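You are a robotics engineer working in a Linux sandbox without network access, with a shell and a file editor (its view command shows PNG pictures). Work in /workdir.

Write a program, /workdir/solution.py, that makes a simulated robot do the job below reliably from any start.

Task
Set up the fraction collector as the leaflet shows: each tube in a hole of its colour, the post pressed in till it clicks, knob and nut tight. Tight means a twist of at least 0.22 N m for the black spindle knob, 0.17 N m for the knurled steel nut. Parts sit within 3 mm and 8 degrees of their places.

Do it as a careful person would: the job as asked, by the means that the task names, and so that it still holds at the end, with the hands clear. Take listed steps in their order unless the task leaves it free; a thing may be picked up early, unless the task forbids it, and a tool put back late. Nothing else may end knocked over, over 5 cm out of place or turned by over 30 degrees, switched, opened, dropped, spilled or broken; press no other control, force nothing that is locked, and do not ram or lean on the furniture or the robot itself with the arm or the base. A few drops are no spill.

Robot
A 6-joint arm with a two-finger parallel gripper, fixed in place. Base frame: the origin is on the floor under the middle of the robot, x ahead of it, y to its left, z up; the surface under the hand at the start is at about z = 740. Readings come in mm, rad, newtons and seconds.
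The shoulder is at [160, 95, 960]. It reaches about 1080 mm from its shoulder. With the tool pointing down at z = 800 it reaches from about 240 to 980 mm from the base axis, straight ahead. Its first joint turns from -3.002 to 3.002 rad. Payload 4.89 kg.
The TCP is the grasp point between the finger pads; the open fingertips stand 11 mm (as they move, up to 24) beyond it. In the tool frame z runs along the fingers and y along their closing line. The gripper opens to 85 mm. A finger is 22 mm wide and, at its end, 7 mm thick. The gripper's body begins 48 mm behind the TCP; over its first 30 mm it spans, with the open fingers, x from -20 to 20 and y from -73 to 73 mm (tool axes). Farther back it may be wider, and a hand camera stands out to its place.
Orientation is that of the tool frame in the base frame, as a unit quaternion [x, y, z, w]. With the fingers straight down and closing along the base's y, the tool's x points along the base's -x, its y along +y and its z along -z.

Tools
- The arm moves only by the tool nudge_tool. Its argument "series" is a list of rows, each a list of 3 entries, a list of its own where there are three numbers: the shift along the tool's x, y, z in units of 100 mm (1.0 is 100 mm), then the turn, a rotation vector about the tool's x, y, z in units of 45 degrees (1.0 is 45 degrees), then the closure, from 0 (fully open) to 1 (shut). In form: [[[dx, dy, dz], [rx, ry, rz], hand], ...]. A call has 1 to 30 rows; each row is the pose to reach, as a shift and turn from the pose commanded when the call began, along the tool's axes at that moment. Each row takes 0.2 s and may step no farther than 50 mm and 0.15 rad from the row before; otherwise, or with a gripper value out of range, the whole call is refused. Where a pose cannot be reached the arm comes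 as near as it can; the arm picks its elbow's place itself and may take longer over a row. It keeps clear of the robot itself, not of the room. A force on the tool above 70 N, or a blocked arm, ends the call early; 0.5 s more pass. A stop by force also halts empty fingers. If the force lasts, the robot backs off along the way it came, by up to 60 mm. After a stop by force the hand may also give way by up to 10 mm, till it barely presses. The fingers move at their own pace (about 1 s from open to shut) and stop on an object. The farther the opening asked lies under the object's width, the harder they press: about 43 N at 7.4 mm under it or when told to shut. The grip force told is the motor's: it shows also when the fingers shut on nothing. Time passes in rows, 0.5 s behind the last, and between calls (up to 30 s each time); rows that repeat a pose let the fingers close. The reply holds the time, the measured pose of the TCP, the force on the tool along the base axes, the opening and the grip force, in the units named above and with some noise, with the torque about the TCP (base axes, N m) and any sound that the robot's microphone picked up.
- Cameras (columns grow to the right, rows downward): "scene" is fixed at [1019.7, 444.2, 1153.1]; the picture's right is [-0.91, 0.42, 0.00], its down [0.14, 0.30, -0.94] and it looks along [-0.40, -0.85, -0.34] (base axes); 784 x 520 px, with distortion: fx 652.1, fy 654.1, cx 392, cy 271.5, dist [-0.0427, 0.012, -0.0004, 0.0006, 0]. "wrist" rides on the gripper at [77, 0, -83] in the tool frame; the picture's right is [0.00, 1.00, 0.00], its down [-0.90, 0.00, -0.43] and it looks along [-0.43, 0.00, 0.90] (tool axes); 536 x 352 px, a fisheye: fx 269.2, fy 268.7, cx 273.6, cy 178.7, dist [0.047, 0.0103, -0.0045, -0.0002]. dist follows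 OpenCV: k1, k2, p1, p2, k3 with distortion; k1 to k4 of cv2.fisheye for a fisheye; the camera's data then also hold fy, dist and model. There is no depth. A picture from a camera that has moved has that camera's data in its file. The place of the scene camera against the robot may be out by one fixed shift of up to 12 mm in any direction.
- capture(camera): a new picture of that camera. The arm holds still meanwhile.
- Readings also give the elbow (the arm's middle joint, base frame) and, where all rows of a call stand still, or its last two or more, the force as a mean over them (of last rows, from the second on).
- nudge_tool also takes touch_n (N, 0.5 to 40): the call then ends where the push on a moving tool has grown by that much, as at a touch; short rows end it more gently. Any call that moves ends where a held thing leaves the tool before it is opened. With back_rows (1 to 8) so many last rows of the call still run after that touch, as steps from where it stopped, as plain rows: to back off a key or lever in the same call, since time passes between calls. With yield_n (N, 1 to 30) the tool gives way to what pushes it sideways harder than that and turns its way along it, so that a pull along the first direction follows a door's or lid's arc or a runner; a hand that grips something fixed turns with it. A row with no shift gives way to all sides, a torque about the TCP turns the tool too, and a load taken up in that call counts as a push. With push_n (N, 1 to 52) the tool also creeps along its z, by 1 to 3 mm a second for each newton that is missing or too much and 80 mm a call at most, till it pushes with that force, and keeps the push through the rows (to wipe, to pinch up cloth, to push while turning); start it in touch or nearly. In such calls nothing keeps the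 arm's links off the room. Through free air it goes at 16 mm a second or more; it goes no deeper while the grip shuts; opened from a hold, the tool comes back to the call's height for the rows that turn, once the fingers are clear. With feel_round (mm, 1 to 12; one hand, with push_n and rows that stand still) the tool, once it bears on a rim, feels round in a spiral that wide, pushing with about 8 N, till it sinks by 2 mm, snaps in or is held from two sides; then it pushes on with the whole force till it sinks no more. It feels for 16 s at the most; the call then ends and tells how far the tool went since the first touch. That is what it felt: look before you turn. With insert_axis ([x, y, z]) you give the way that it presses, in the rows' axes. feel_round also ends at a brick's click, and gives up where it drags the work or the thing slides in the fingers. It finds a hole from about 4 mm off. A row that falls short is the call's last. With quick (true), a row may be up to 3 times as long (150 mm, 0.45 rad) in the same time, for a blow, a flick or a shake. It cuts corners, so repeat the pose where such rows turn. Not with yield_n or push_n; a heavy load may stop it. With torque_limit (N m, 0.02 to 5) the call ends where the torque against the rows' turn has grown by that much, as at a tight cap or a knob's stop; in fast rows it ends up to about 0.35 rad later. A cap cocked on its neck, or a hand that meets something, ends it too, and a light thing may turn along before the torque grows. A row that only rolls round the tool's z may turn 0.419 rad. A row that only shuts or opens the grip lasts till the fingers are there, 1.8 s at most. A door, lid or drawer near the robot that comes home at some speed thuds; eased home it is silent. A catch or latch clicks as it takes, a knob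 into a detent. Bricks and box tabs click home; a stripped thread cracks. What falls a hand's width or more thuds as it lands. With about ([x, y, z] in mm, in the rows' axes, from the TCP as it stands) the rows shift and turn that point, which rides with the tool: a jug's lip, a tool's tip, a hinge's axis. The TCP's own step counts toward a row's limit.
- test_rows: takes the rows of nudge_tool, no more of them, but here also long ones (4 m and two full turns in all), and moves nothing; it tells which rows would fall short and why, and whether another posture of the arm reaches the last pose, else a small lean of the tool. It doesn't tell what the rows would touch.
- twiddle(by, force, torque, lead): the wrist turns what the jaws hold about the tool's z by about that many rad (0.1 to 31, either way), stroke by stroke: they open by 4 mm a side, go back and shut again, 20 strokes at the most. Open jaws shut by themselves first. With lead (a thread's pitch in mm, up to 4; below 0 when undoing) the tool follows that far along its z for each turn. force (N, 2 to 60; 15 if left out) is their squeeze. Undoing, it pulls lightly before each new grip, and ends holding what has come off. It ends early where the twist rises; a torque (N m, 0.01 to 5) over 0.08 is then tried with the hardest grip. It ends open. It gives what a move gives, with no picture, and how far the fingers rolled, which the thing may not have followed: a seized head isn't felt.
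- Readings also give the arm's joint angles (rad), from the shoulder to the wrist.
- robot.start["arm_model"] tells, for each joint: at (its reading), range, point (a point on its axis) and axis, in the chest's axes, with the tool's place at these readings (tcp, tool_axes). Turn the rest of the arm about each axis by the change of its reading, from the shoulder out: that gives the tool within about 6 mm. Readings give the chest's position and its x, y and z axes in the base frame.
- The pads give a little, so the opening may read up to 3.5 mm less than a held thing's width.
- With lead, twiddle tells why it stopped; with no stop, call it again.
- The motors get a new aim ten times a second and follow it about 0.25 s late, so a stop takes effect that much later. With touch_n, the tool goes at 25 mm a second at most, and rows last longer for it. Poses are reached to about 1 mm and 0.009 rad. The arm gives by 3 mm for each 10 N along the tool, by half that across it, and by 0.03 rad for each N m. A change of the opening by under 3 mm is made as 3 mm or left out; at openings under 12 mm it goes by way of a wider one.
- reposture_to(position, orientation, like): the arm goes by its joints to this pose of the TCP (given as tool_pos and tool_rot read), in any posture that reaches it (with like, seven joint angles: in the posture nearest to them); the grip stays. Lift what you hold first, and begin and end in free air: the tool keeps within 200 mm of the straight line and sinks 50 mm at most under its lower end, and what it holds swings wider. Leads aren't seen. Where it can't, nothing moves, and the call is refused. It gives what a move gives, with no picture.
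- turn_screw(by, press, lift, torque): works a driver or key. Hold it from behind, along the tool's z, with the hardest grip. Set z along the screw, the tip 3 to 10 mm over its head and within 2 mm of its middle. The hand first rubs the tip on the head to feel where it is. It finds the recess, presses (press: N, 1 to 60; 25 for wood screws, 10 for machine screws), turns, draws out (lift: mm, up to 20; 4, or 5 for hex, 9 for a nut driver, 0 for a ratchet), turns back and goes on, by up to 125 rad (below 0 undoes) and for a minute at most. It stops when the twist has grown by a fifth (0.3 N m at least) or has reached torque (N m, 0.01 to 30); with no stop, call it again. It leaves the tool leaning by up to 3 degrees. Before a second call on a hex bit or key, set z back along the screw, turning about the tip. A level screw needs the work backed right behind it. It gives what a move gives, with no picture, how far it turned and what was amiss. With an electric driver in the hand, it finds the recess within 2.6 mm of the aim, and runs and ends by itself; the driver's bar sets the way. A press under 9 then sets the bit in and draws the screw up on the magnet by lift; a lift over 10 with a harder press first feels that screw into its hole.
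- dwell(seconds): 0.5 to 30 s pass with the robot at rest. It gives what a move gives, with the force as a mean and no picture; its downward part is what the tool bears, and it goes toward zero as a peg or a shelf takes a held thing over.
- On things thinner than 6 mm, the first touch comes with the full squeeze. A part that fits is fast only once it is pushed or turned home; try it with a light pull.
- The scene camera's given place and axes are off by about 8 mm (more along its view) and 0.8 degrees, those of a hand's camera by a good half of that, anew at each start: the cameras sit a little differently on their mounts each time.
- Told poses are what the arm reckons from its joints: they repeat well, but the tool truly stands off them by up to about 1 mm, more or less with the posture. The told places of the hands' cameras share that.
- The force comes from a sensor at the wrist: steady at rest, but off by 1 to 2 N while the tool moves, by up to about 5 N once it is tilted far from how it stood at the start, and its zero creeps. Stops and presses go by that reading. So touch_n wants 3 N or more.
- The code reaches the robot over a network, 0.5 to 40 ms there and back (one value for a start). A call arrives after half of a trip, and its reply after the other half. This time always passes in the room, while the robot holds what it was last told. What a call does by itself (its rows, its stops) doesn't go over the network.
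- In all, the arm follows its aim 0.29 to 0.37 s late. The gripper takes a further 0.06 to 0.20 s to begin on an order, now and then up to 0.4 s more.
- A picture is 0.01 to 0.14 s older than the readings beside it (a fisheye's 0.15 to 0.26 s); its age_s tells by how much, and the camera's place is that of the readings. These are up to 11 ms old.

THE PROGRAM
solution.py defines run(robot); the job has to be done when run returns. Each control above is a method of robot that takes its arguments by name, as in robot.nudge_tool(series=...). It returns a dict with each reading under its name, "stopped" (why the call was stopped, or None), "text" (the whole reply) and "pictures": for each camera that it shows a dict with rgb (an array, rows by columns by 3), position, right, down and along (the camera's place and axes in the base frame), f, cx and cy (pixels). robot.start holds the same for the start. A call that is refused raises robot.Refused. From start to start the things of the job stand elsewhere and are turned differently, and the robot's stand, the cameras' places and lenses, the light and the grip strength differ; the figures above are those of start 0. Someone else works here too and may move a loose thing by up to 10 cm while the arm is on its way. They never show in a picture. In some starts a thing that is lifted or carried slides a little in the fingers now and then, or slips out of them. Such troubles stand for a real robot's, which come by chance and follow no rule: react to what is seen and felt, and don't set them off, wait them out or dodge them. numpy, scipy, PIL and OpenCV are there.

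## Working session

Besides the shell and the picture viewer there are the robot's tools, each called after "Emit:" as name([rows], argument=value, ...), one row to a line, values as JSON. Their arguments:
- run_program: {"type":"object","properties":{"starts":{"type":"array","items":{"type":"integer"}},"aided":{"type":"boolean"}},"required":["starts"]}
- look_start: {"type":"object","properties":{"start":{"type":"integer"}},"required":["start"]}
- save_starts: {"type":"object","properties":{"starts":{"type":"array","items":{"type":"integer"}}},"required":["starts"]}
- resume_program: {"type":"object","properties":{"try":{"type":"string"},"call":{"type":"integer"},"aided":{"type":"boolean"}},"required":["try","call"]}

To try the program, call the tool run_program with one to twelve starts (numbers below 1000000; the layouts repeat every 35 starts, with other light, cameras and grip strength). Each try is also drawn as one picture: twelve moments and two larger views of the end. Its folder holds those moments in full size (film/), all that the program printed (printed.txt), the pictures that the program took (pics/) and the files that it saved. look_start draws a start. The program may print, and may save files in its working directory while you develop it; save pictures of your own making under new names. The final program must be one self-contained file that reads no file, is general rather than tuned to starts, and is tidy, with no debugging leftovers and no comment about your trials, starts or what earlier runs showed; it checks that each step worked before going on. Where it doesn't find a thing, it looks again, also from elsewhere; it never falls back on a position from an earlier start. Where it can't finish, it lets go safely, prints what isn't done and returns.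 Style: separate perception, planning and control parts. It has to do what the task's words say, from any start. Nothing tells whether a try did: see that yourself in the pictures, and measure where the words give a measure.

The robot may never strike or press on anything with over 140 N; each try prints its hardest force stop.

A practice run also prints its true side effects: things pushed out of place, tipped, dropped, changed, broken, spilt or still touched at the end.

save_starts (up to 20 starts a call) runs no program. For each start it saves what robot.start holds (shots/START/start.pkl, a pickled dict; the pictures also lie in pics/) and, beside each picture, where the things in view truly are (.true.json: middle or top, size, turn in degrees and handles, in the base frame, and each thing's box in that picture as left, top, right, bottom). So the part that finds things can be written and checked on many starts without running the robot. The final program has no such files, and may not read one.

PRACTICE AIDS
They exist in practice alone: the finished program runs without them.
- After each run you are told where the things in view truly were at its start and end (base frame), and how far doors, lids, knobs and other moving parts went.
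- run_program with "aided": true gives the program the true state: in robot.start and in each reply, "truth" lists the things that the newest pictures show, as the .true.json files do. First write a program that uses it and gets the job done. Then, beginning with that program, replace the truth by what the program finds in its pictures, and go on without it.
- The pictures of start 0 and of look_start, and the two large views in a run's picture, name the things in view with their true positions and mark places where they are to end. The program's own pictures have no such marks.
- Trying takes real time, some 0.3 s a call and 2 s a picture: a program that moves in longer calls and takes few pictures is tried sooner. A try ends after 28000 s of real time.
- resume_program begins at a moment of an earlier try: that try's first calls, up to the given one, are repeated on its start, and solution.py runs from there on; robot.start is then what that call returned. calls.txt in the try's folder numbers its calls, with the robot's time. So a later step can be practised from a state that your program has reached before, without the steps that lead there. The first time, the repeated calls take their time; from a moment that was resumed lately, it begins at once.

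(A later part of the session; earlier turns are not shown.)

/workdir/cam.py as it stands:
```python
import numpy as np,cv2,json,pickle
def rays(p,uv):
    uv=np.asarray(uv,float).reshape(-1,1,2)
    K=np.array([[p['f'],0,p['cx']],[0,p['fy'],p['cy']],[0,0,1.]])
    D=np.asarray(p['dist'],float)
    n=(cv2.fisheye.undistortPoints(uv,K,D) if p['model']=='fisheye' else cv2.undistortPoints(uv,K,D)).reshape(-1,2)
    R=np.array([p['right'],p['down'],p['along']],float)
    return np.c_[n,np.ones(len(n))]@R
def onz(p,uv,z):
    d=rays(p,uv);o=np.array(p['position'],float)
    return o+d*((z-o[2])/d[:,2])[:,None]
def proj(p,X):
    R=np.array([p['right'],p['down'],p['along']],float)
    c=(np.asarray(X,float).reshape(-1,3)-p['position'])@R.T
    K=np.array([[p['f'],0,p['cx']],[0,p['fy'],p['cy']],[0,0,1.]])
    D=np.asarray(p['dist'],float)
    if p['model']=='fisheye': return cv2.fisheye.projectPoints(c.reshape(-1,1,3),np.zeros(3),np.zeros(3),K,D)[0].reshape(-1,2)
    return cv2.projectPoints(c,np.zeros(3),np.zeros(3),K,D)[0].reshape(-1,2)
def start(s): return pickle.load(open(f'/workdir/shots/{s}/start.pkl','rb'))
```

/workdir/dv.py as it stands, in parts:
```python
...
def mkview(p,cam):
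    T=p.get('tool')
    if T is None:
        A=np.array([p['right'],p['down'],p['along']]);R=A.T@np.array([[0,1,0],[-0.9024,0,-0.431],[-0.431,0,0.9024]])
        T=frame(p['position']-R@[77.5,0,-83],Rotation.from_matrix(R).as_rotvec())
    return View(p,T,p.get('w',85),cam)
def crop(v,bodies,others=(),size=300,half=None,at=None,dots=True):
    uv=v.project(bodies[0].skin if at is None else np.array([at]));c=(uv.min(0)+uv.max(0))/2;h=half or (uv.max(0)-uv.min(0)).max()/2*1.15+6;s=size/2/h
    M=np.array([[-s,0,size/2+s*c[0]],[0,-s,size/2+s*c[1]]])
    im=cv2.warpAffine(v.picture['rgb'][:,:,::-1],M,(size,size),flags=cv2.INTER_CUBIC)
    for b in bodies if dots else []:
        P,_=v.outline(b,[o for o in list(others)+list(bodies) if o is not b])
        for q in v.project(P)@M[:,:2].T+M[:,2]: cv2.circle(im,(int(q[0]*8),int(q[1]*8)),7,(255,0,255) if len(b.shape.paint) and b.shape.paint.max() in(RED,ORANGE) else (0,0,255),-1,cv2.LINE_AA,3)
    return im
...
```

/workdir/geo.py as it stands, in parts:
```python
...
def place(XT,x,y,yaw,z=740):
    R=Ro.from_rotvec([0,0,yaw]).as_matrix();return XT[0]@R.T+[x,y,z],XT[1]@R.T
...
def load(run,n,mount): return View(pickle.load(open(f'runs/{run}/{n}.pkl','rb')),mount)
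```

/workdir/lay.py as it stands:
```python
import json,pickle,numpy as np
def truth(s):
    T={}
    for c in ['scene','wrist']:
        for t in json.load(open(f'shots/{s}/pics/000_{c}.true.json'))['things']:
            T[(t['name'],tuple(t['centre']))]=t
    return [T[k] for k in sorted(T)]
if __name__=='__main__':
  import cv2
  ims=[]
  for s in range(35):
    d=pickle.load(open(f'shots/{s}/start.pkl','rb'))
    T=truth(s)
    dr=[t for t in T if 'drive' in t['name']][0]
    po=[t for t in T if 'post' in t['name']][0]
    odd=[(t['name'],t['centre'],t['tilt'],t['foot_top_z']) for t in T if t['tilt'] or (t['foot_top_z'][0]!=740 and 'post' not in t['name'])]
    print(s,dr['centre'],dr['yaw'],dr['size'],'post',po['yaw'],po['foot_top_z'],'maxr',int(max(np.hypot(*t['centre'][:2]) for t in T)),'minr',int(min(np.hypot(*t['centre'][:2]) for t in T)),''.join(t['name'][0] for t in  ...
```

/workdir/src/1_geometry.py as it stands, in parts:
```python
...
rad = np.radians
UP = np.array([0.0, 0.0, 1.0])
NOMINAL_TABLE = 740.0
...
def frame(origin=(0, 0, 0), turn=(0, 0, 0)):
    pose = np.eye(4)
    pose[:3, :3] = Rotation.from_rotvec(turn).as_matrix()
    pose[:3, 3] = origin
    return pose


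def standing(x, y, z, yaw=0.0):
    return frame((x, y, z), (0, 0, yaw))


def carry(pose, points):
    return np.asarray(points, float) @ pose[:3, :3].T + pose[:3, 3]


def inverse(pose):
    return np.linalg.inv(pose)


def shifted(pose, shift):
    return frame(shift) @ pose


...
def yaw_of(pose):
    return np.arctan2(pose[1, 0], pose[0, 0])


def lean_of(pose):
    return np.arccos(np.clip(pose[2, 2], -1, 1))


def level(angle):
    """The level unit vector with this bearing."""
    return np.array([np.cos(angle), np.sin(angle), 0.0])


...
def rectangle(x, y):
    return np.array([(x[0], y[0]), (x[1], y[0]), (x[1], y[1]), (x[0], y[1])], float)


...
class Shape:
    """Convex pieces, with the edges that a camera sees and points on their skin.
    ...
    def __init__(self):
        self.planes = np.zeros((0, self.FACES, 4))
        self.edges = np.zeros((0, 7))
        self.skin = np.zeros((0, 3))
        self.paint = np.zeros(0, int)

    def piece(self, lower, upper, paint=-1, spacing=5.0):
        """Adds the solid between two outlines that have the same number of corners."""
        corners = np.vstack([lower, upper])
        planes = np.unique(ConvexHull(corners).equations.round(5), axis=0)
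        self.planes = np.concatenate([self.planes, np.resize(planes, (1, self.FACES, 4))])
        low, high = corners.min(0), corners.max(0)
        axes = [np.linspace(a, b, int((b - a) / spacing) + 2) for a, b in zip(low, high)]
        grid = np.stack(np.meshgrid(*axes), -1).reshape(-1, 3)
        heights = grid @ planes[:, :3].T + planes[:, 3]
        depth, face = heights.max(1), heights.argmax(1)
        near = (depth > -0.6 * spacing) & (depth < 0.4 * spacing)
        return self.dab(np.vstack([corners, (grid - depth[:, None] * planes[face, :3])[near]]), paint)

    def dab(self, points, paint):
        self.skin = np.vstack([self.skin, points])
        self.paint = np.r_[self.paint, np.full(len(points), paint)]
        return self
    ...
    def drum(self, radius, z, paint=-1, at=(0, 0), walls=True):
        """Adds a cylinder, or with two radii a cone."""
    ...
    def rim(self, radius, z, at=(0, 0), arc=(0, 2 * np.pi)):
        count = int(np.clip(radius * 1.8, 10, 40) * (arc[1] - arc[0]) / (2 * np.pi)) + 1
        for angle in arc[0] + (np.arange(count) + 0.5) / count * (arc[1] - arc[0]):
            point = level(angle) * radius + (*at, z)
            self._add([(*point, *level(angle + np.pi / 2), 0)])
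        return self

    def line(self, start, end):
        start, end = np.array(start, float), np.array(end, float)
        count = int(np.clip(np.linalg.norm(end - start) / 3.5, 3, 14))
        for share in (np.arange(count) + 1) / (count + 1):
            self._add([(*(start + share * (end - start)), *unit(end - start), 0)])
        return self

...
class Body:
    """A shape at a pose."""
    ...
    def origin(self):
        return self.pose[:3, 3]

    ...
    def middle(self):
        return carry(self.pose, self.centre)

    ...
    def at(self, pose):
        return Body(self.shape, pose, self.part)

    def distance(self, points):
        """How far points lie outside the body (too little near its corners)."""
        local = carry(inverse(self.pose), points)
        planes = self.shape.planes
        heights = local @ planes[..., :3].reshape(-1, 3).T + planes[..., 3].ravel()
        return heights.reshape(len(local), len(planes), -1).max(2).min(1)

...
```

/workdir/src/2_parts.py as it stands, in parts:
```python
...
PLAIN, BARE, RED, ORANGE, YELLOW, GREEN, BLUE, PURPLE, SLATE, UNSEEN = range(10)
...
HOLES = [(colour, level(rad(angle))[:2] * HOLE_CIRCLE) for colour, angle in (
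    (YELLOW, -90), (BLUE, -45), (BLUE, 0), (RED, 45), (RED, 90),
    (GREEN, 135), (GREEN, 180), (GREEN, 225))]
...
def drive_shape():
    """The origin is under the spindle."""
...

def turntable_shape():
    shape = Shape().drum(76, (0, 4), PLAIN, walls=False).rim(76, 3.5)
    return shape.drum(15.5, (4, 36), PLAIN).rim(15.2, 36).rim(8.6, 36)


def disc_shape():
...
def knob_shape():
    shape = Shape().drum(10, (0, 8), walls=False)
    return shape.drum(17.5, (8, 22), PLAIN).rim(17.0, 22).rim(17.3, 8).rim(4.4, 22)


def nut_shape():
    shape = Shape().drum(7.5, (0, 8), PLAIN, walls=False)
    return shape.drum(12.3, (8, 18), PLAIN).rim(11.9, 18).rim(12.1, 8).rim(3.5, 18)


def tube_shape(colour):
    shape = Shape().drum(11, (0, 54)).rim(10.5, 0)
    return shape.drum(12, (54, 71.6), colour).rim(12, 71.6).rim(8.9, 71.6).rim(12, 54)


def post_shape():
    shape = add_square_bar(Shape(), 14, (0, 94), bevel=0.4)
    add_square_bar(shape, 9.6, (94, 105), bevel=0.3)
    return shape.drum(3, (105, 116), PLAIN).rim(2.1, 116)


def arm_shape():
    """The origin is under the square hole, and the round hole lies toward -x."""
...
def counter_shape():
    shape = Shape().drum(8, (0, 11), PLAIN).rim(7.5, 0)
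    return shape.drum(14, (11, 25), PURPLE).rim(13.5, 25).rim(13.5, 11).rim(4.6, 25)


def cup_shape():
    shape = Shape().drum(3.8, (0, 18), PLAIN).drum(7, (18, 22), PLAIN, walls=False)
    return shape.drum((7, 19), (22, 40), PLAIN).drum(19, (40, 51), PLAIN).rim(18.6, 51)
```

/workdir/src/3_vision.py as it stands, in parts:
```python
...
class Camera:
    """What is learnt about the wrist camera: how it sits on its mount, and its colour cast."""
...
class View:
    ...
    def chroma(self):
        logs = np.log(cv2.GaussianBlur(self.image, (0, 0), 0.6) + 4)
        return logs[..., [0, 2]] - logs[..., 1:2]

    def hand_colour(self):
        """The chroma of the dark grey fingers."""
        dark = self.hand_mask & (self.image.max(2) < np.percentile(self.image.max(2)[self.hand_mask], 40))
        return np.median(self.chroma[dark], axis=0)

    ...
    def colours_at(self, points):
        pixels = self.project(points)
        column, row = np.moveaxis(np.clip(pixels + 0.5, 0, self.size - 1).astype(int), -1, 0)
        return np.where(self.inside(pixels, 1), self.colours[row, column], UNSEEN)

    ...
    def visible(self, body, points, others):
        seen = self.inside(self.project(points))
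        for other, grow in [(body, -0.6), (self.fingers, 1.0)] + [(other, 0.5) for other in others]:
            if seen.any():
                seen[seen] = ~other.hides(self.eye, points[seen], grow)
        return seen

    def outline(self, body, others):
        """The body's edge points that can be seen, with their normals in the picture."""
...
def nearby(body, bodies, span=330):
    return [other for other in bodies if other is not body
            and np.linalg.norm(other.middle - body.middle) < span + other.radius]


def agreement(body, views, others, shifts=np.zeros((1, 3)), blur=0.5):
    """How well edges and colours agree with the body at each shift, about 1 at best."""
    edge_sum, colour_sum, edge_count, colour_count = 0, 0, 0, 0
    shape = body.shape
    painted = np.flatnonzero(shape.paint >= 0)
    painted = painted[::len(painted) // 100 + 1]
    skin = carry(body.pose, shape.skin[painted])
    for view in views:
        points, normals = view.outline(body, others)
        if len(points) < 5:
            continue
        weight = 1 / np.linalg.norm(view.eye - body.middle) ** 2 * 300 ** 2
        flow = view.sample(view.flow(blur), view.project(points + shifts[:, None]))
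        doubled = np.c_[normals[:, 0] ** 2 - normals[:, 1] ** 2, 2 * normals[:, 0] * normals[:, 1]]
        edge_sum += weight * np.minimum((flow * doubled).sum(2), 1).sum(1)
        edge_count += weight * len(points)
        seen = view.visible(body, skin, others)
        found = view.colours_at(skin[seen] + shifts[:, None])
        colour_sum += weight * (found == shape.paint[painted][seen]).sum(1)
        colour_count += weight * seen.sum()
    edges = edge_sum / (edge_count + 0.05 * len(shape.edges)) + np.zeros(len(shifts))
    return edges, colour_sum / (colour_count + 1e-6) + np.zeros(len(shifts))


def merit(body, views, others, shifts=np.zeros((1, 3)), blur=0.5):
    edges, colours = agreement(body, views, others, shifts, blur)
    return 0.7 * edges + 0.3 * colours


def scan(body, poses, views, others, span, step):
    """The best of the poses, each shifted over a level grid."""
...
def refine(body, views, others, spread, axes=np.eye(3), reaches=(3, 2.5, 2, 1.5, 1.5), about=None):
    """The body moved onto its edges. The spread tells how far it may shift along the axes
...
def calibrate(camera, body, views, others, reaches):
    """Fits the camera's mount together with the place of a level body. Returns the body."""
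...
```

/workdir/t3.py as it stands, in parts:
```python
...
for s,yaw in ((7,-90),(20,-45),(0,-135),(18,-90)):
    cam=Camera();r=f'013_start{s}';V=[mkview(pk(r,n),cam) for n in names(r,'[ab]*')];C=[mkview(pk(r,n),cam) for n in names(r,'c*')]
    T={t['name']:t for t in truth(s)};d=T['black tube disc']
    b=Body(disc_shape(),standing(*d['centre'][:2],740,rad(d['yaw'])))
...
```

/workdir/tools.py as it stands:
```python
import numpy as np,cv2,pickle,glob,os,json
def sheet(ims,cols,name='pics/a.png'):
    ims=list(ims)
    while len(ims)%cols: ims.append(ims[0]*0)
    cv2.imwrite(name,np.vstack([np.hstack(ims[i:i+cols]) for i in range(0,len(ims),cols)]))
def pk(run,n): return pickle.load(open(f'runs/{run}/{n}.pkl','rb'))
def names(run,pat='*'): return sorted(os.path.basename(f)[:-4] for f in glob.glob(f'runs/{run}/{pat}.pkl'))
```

View /workdir/pics/a.png

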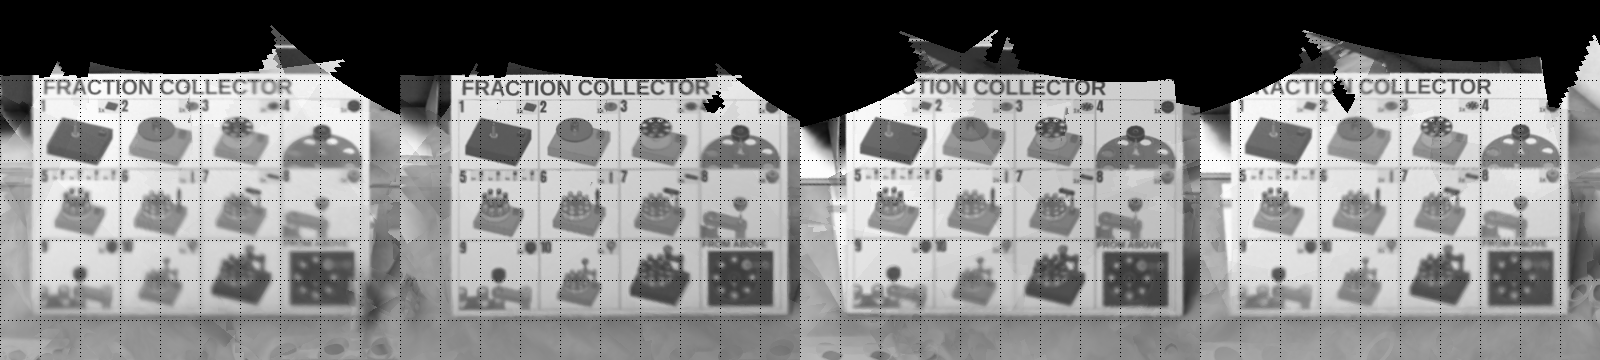

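```bash
cd /workdir; python3 - <<'EOF'
p='src/1_geometry.py';s=open(p).read()
s=s.replace('''        self.paint = np.zeros(0, int)
''','''        self.normals = np.zeros((0, 3))
        self.paint = np.zeros(0, int)
''')
s=s.replace('''        return self.dab(np.vstack([corners, (grid - depth[:, None] * planes[face, :3])[near]]), paint)

    def dab(self, points, paint):
        self.skin = np.vstack([self.skin, points])
''','''        normals = planes[face[near], :3]
        return self.dab(corners, -1).dab(grid[near] - depth[near, None] * normals, paint, normals)

    def dab(self, points, paint, normals=UP):
        self.skin = np.vstack([self.skin, points])
        self.normals = np.vstack([self.normals, np.broadcast_to(normals, np.shape(points))])
''')
open(p,'w').write(s)
p='src/3_vision.py';s=open(p).read()
s=s.replace('''    painted = np.flatnonzero(shape.paint >= 0)
''','''    facing_up = shape.normals @ body.pose[2, :3] > 0.45
    painted = np.flatnonzero((shape.paint > PLAIN) | (shape.paint == PLAIN) & facing_up)
''')
s=s.replace('''        return np.median(self.chroma[dark], axis=0)''','''        return np.median(self.chroma[dark], axis=0) - (0.03, -0.07)''').replace('''    def hand_colour(self):
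        """The chroma of the dark grey fingers."""''','''    def colour_cast(self):
        """The chroma of neutral grey, judged from the dark fingers."""''')
open(p,'w').write(s)
p='src/2_parts.py';s=open(p).read()
s=s.replace(".drum(19, (40, 51), PLAIN).rim(18.6, 51)",".drum(19, (40, 51), PLAIN).rim(19.1, 51).rim(17.7, 51)")
s=s.replace('''    return shape.drum((7, 19), (22, 40), PLAIN).drum''','''    shape.drum((7, 19), (22, 40), PLAIN)
    return shape.drum''')
s+='''def leaflet_shape():
    """The origin is at the middle of its foot, and it leans back toward +y."""
    def face(x, up):
        return np.array([x, up * np.sin(rad(30)), up * np.cos(rad(30))])

    lower = [face(-210, 0), face(210, 0), (210, 200, 0), (-210, 200, 0)]
    upper = [face(-210, 309), face(210, 309), face(210, 309) + (0, 45, 0), face(-210, 309) + (0, 45, 0)]
    shape = Shape().piece(lower, upper, PLAIN, spacing=14)
    for x, up in (((-210, 210), (7, 309)), ((113, 192), (18, 86))):
        corners = [face(*corner) for corner in rectangle(x, up)]
        for start, end in zip(corners, corners[1:] + corners[:1]):
            shape.line(start, end)
    return shape


# A part is first sought by a patch of some colours and radius round a spot of it. It may rest
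# at each of the leans, and looks the same again after a turn by its period (0: any turn).
# The fingers take it at the grip point, where it has that width, with their tips between the
# two heights of the bite, and shut this much farther.
Part = namedtuple("Part", "name shape colours spot patch leans period grip width bite squeeze",
                  defaults=(None, None, None, None))

DRIVE = Part("drive", drive_shape(), [PLAIN], (21, -3.5, 49), 90, [0], 360)
LEAFLET = Part("leaflet", leaflet_shape(), [PLAIN], (0, 0, 0), 0, [0], 360)
TURNTABLE = Part("turntable", turntable_shape(), [PLAIN], (0, 0, 4), 68, [0], 0,
                 (0, 0, 27), 31, (14, 20), 30)
DISC = Part("tube disc", disc_shape(), [RED, YELLOW, GREEN, BLUE], (0, 0, 6), 76, [0], 360,
            (0, 0, 14), 31, (8, 10), 30)
KNOB = Part("knob", knob_shape(), [PLAIN], (0, 0, 15), 14, [0, 180, 90], 0,
            (0, 0, 15), 35, (7, 11), 8)
NUT = Part("nut", nut_shape(), [PLAIN], (0, 0, 13), 10, [0, 180, 90], 0,
           (0, 0, 13), 24.2, (7, 10), 8)
POST = Part("post", post_shape(), [PLAIN, SLATE], (0, 0, 85), 6, [0, 90], 90,
            (0, 0, 80), 14, (62, 70), 14)
ARM = Part("drip arm", arm_shape(), [ORANGE], (-30.6, 0, 8), 12, [0, 180], 360,
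           (-14, 0, 7), 25, (2.5, 4), 8)
COUNTER = Part("drop counter", counter_shape(), [PURPLE], (0, 0, 18), 11, [0, 180, 90], 0,
               (0, 0, 18), 28, (13, 15), 8)
CUP = Part("drip cup", cup_shape(), [PLAIN], (0, 0, 45), 15, [0, 180, 71], 0,
           (0, 0, 45), 38, (34, 39), 6)
TUBES = {colour: Part(f"{name} tube", tube_shape(colour), [colour], (0, 0, 63), 10,
                      [0, 90, 180, 25, 48, 70, 110], 0, (0, 0, 60), 21.8, (46, 58), 7)
         for colour, name in ((YELLOW, "yellow"), (BLUE, "blue"), (RED, "red"), (GREEN, "green"))}
LOOSE_PARTS = [TURNTABLE, ARM, COUNTER, *(TUBES[colour] for colour, _ in HOLES), POST, CUP, KNOB, NUT]


'''
open(p,'w').write(s)
EOF
cat > src/4_scene.py <<'EOF'
# ======================================================================================
# Perception: the scene
# ======================================================================================

class Grid:
    """Square cells on the table round a centre."""

    def __init__(self, centre, span, step):
        ticks = np.arange(-span, span + step / 2, step)
        self.step = step
        self.cells = np.stack(np.meshgrid(centre[0] + ticks, centre[1] + ticks, [0.0]), -1)[:, :, 0]

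    def share(self, views, colours, z):
        """For each cell the share of the views that see one of the colours there, at this
        height, and the number of views that see it at all."""
        votes, seen = 0, 0
        for view in views:
            found = view.colours_at(self.cells + z * UP)
            votes, seen = votes + np.isin(found, colours), seen + (found != UNSEEN)
        return (votes / np.maximum(seen, 1)).astype(np.float32), seen

    def disc(self, radius):
        size = 2 * int(radius / self.step + 0.5) + 1
        return cv2.getStructuringElement(cv2.MORPH_ELLIPSE, (size, size))

    def total(self, field, radius):
        return cv2.filter2D(field, -1, self.disc(radius).astype(np.float32))

    def patches(self, field, radius):
        """How much more of the field lies within the radius of each cell than round it."""
        outer = radius * 1.3 + 14
        inside, around = self.total(field, radius), self.total(field, outer)
        area = self.disc(radius).sum()
        return inside / area - 0.7 * (around - inside) / (self.disc(outer).sum() - area)

    def covered(self, bodies, z, margin):
        cells = self.cells + z * UP
        covered = np.zeros(cells.shape[:2], bool)
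        for body in bodies:
            near = np.linalg.norm(cells - body.middle, axis=2) < body.radius + margin
            if near.any():
                covered[near] |= body.distance(cells[near]) < margin
        return covered


def resting(part, lean, table):
    """The part's pose when it rests on the table at this lean, with its spot over the origin."""
    pose = frame(turn=(0, lean, 0))
    x, y, _ = carry(pose, part.spot)
    return shifted(pose, (-x, -y, table - carry(pose, part.shape.skin)[:, 2].min()))


def is_level(pose):
    return abs(pose[2, 2]) > np.cos(rad(12))


class Scene:
    """What stands where. Bodies are replaced when they are seen anew."""

    GOOD = 0.42

    def __init__(self):
        self.camera = Camera()
        self.table = NOMINAL_TABLE
        self.bodies = []

    def the(self, part):
        return next((body for body in self.bodies if body.part is part), None)

    def best_views(self, body, views, count=6):
        """The nearest of the views that show the body."""
        others = nearby(body, self.bodies)
        shown = [view for view in views if len(view.outline(body, others)[0]) > 0.15 * len(body.shape.edges)]
        return sorted(shown, key=lambda view: np.linalg.norm(view.eye - body.middle))[:count]

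    def settle(self, body, views, others, rough=True):
        """Fits a body that rests on something."""
        level_ = is_level(body.pose)
        lean = 1e-4 if level_ else 0.15
        turn = 1e-4 if level_ and not body.part.period else 0.15
        return refine(body, views, others, (6, 6, 2 if rough else 0.7, lean, lean, turn))

    def seeds(self, part, views, grid, z, others, count):
        share, seen = grid.share(views, part.colours, z)
        share[grid.covered(others, z, 4) | (seen == 0)] = 0
        strength = grid.patches(share, part.patch) * np.minimum(seen / min(3, len(views)), 1)
        peaks = (strength == cv2.dilate(strength, grid.disc(min(part.patch, 40) + 4))) & (strength > 0.05)
        peaks &= ~grid.covered(others, z, 5)
        return grid.cells[peaks][np.argsort(-strength[peaks])[:count]]

    def match(self, part, rest, place, views, others):
        """The best fit, with its merit, of the part in this rest near a place."""
        period = part.period if is_level(rest) else 360
        yaws = rad(np.arange(0, max(period, 1), 10 if part.patch > 60 else 20))
        poses = [standing(*place[:2], 0, yaw) @ rest for yaw in yaws]
        body = Body(part.shape, poses[0], part)
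        others = nearby(body, others)
        views = [view for view in views if view.visible(body, carry(poses[0], [part.spot]) + 0 * UP, []).all()
                 or len(view.outline(body, others)[0]) > 0.15 * len(body.shape.edges)]
        views = sorted(views, key=lambda view: np.linalg.norm(view.eye - body.middle))[:6]
        if not views:
            return 0.0, body
        span, step = (28, 4) if part.patch > 60 else (10, 2)
        fits = [self.settle(body.at(pose), views, others)
                for pose in scan(body, poses, views[:4], others, span, step)[:3]]
        return max(((merit(fit, views, others)[0], fit) for fit in fits), key=lambda item: item[0])

    def find(self, part, views, centre, span, others, leans, count=6):
        """Candidates for the part, best first, each with its merit."""
        grid = Grid(centre, span, 4 if part.patch < 60 else 8)
        found = []
        for lean in leans:
            rest = resting(part, rad(lean), self.table)
            for seed in self.seeds(part, views, grid, carry(rest, part.spot)[2], others, count):
                found.append(self.match(part, rest, seed, views, others))
        return sorted(found, key=lambda item: -item[0])

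    def find_leaflet(self, views, bearing):
        """The leaflet stands somewhere beyond the drive and faces the robot's side."""
        drive = self.the(DRIVE)
        guesses = [standing(*(drive.middle[:2] + 170 * level(yaw)[:2]), self.table, yaw - np.pi / 2)
                   for yaw in bearing + rad(np.arange(-48, 49, 6))]
        body = Body(LEAFLET.shape, guesses[0], LEAFLET)
        fits = [refine(body.at(pose), views, [drive], (20, 20, 0.01, 1e-4, 1e-4, 0.1), reaches=(8, 6, 4, 3, 2, 2))
                for pose in scan(body, guesses, views, [drive], 130, 8)[:4]]
        return max(((merit(fit, views, [drive])[0], fit) for fit in fits), key=lambda item: item[0])


EOF
cat > t4.py <<'EOF'
from dv import *
def tr(s):
    T={}
    for f in sorted(glob.glob(f'runs/013_start{s}/pics/*.true.json')): pass
    return truth(s)
KEY={'drive':'drive','turntable':'turntable','tube disc':'disc','knob':'knob','nut':'nut','post':'post','drip arm':'arm','drop counter':'counter','drip cup':'cup'}
def err(b,s):
    k=KEY.get(b.part.name,b.part.name.split()[0]+' coll');c=[np.array(t['centre']) for t in truth(s) if k in t['name']]
    return round(min(np.linalg.norm(x[:2]-b.middle[:2]) for x in c),1) if c else -1
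for s in map(int,sys.argv[1:]):
    sc=Scene();cam=sc.camera;r=f'013_start{s}';A=[mkview(pk(r,n),cam) for n in names(r,'a*')];B=[mkview(pk(r,n),cam) for n in names(r,'b[1-7]')]
    cam.cast=np.median([v.colour_cast() for v in A],0)
    dr=[t for t in truth(s) if 'drive' in t['name']][0];c=np.array(dr['centre'])+[40,40,0];t=time.time()
    def show(tag,F): 
        global t
        print(s,tag,[(round(m,2),err(b,s),int(np.degrees(lean_of(b.pose)))) for m,b in F[:6]],round(time.time()-t,1));t=time.time()
    F=sc.find(DRIVE,A,c,400,[],[0],3);show('drive',F);sc.bodies.append(F[0][1]);V=A+B
    F=sc.find(DISC,V,c,600,sc.bodies,[0],3);show('disc',F)
    sc.bodies.append(calibrate(cam,F[0][1],V,sc.bodies,(4,3,2,1.5)))
    sc.bodies[0]=sc.settle(sc.bodies[0],V,[])
    m,L=sc.find_leaflet(B,np.arctan2(c[1],c[0]-60));print('leaflet',round(m,2),carry(inverse(L.pose),sc.bodies[0].middle),np.degrees(yaw_of(L.pose)),round(time.time()-t,1));t=time.time();sc.bodies.append(L)
    for part,n in [(TURNTABLE,1),(ARM,1),(COUNTER,1),(TUBES[YELLOW],1),(TUBES[BLUE],2),(TUBES[RED],2),(TUBES[GREEN],3),(POST,1),(CUP,1),(KNOB,1),(NUT,1)]:
        F=sc.find(part,V,c,600,sc.bodies,[l for l in part.leans if l in(0,180)][:1 if 'tube' in part.name else 2]);show(part.name,F);sc.bodies+=[b for m,b in F[:n] if m>.4]
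EOF
python3 t4.py 0 7
```

```text
0 drive [(np.float64(0.55), np.float64(3.7), 0), (np.float64(0.32), np.float64(528.4), 0), (np.float64(0.22), np.float64(195.4), 0)] 3.4
0 disc [(np.float64(0.57), np.float64(2.4), 0), (np.float64(0.12), np.float64(1160.5), 0), (np.float64(0.11), np.float64(967.4), 0)] 6.1
leaflet 0.85 [ -15.085 -169.977   59.759] -135.2770959145581 2.3
0 turntable [(np.float64(0.74), np.float64(0.2), 0), (np.float64(0.35), np.float64(501.6), 0), (np.float64(0.35), np.float64(393.9), 0), (np.float64(0.33), np.float64(873.2), 0), (np.float64(0.33), np.float64(873.6), 0), (np.float64(0.33), np.float64(517.5), 0)] 0.3
0 drip arm [(np.float64(0.41), np.float64(16.3), 179), (np.float64(0.36), np.float64(16.8), 179), (np.float64(0.31), np.float64(16.2), 0), (np.float64(0.29), np.float64(20.2), 0)] 1.7
0 drop counter [(np.float64(0.77), np.float64(0.6), 0), (np.float64(0.38), np.float64(6.0), 179)] 0.5
0 yellow tube [(np.float64(0.54), np.float64(0.6), 0), (np.float64(0.3), np.float64(823.5), 0), (np.float64(0.16), np.float64(802.8), 0), (np.float64(0.09), np.float64(771.6), 0), (np.float64(0.08), np.float64(252.9), 0), (np.float64(0.02), np.float64(223.7), 0)] 0.4
0 blue tube [(np.float64(0.5), np.float64(0.8), 0), (np.float64(0.41), np.float64(0.3), 0), (np.float64(0.41), np.float64(0.3), 0), (np.float64(0.26), np.float64(417.3), 0), (np.float64(0.19), np.float64(420.7), 0), (np.float64(0.09), np.float64(375.1), 0)] 0.4
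0 red tube [(np.float64(0.52), np.float64(0.7), 0), (np.float64(0.52), np.float64(0.8), 0), (np.float64(0.32), np.float64(368.4), 0), (np.float64(0.12), np.float64(290.2), 0), (np.float64(0.08), np.float64(246.7), 0), (np.float64(0.0), np.float64(308.6), 0)] 0.4
0 green tube [(np.float64(0.6), np.float64(0.5), 0), (np.float64(0.53), np.float64(0.4), 0), (np.float64(0.51), np.float64(0.4), 0), (np.float64(0.15), np.float64(163.7), 0), (np.float64(0.12), np.float64(144.8), 0), (np.float64(0.1), np.float64(116.5), 0)] 0.5
0 post [(np.float64(0.38), np.float64(497.1), 0), (np.float64(0.38), np.float64(247.6), 0), (np.float64(0.37), np.float64(331.3), 0), (np.float64(0.35), np.float64(515.6), 0), (np.float64(0.35), np.float64(315.2), 0), (np.float64(0.33), np.float64(586.2), 0)] 1.6
0 drip cup [(np.float64(0.68), np.float64(1.4), 0), (np.float64(0.47), np.float64(341.3), 179), (np.float64(0.41), np.float64(615.6), 0), (np.float64(0.4), np.float64(1020.2), 179), (np.float64(0.39), np.float64(698.1), 0), (np.float64(0.38), np.float64(524.7), 0)] 1.4
0 knob [(np.float64(0.7), np.float64(0.9), 0), (np.float64(0.45), np.float64(698.3), 179), (np.float64(0.44), np.float64(559.8), 179), (np.float64(0.43), np.float64(557.8), 0), (np.float64(0.41), np.float64(523.9), 179), (np.float64(0.38), np.float64(637.8), 179)] 1.2
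0 nut [(np.float64(0.6), -1, 0), (np.float64(0.47), -1, 179), (np.float64(0.46), -1, 179), (np.float64(0.43), -1, 179), (np.float64(0.41), -1, 0), (np.float64(0.38), -1, 179)] 1.2
7 drive [(np.float64(0.64), np.float64(3.9), 0), (np.float64(0.42), np.float64(255.2), 0), (np.float64(0.21), np.float64(216.9), 0)] 3.6
7 disc [(np.float64(0.56), np.float64(2.3), 0), (np.float64(0.17), np.float64(900.9), 0), (np.float64(0.05), np.float64(352.7), 0)] 6.5
leaflet 0.81 [   0.979 -164.687   60.398] -89.96719236128553 2.6
7 turntable [(np.float64(0.67), np.float64(1.0), 0), (np.float64(0.38), np.float64(386.3), 0), (np.float64(0.34), np.float64(568.7), 0), (np.float64(0.32), np.float64(801.4), 0), (np.float64(0.32), np.float64(469.7), 0), (np.float64(0.31), np.float64(887.1), 0)] 0.4
7 drip arm [(np.float64(0.37), np.float64(14.9), 0), (np.float64(0.37), np.float64(15.2), 179), (np.float64(0.35), np.float64(21.0), 179), (np.float64(0.34), np.float64(21.7), 0), (np.float64(0.15), np.float64(341.3), 179), (np.float64(0.14), np.float64(330.7), 0)] 2.8
7 drop counter [(np.float64(0.6), np.float64(0.9), 0), (np.float64(0.41), np.float64(1.5), 179)] 0.4
7 yellow tube [(np.float64(0.31), np.float64(16.5), 0), (np.float64(0.14), np.float64(699.2), 0), (np.float64(0.12), np.float64(775.9), 0), (np.float64(0.09), np.float64(795.6), 0), (np.float64(0.08), np.float64(302.2), 0), (np.float64(0.01), np.float64(235.2), 0)] 0.4
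7 blue tube [(np.float64(0.4), np.float64(0.9), 0), (np.float64(0.36), np.float64(1.1), 0), (np.float64(0.11), np.float64(319.6), 0), (np.float64(0.04), np.float64(293.6), 0), (np.float64(0.04), np.float64(293.6), 0), (np.float64(0.03), np.float64(293.0), 0)] 0.4
7 red tube [(np.float64(0.51), np.float64(0.9), 0), (np.float64(0.45), np.float64(1.0), 0), (np.float64(0.32), np.float64(427.5), 0), (np.float64(0.3), np.float64(437.1), 0), (np.float64(0.27), np.float64(467.4), 0), (np.float64(0.26), np.float64(470.1), 0)] 0.4
7 green tube [(np.float64(0.53), np.float64(0.8), 0), (np.float64(0.51), np.float64(0.7), 0), (np.float64(0.48), np.float64(1.7), 0), (np.float64(0.15), np.float64(275.5), 0), (np.float64(0.07), np.float64(252.1), 0), (np.float64(0.02), np.float64(699.1), 0)] 0.4
7 post [(np.float64(0.33), np.float64(329.4), 0), (np.float64(0.32), np.float64(235.9), 0), (np.float64(0.26), np.float64(540.4), 0), (np.float64(0.23), np.float64(257.9), 0), (np.float64(0.19), np.float64(272.1), 0), (0.0, np.float64(409.1), 0)] 0.8
7 drip cup [(np.float64(0.67), np.float64(1.1), 0), (np.float64(0.51), np.float64(143.4), 179), (np.float64(0.4), np.float64(673.4), 0), (np.float64(0.39), np.float64(382.7), 179), (np.float64(0.37), np.float64(500.3), 0), (np.float64(0.36), np.float64(408.0), 179)] 1.0
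7 knob [(np.float64(0.73), np.float64(0.2), 0), (np.float64(0.71), np.float64(0.3), 179), (np.float64(0.45), np.float64(611.1), 179), (np.float64(0.45), np.float64(477.6), 179), (np.float64(0.44), np.float64(350.4), 179), (np.float64(0.42), np.float64(475.0), 0)] 0.9
7 nut [(np.float64(0.71), -1, 0), (np.float64(0.68), -1, 179), (np.float64(0.44), -1, 179), (np.float64(0.44), -1, 179), (np.float64(0.4), -1, 0), (np.float64(0.4), -1, 179)] 0.8
```

```bash
cd /workdir; cat > t5.py <<'EOF'
from dv import *
import cam as C
ims=[]
def cr(im,box,size=260,pad=1.5):
    l,t,r,b=box;c=np.array([l+r,t+b])/2;h=max(r-l,b-t)/2*pad;s=size/2/h
    return cv2.warpAffine(im,np.array([[s,0,size/2-s*c[0]],[0,s,size/2-s*c[1]]]),(size,size),flags=cv2.INTER_LANCZOS4)
L=[]
for s in range(35):
    for t in json.load(open(f'shots/{s}/pics/000_scene.true.json'))['things']:
        if 'box' in t: L.append((t['box'][2]-t['box'][0],t['name'],s,t['box'],t['tilt']))
for key,n in(('knob',4),('counter',2)):
    for w,nm,s,box,_ in sorted([l for l in L if key in l[1]])[::-1][:n]: ims.append(cr(cv2.imread(f'shots/{s}/pics/000_scene.png'),box))
for s in (18,26):
    cam=Camera();r=f'013_start{s}';V=[mkview(pk(r,n),cam) for n in names(r,'[ab]*')];c=np.array([t for t in truth(s) if 'counter' in t['name']][0]['centre'],float)
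    b=Body(counter_shape(),frame(c+[0,0,13],(0,np.pi,0)));V=sorted([v for v in V if v.colours_at(c)!=UNSEEN],key=lambda v:np.linalg.norm(v.eye-c))
    ims+=[crop(v,[b],size=260,dots=False,half=24) for v in V[:3]]
sheet(ims,6)
EOF
python3 t5.py
```

```text
(no output)
```

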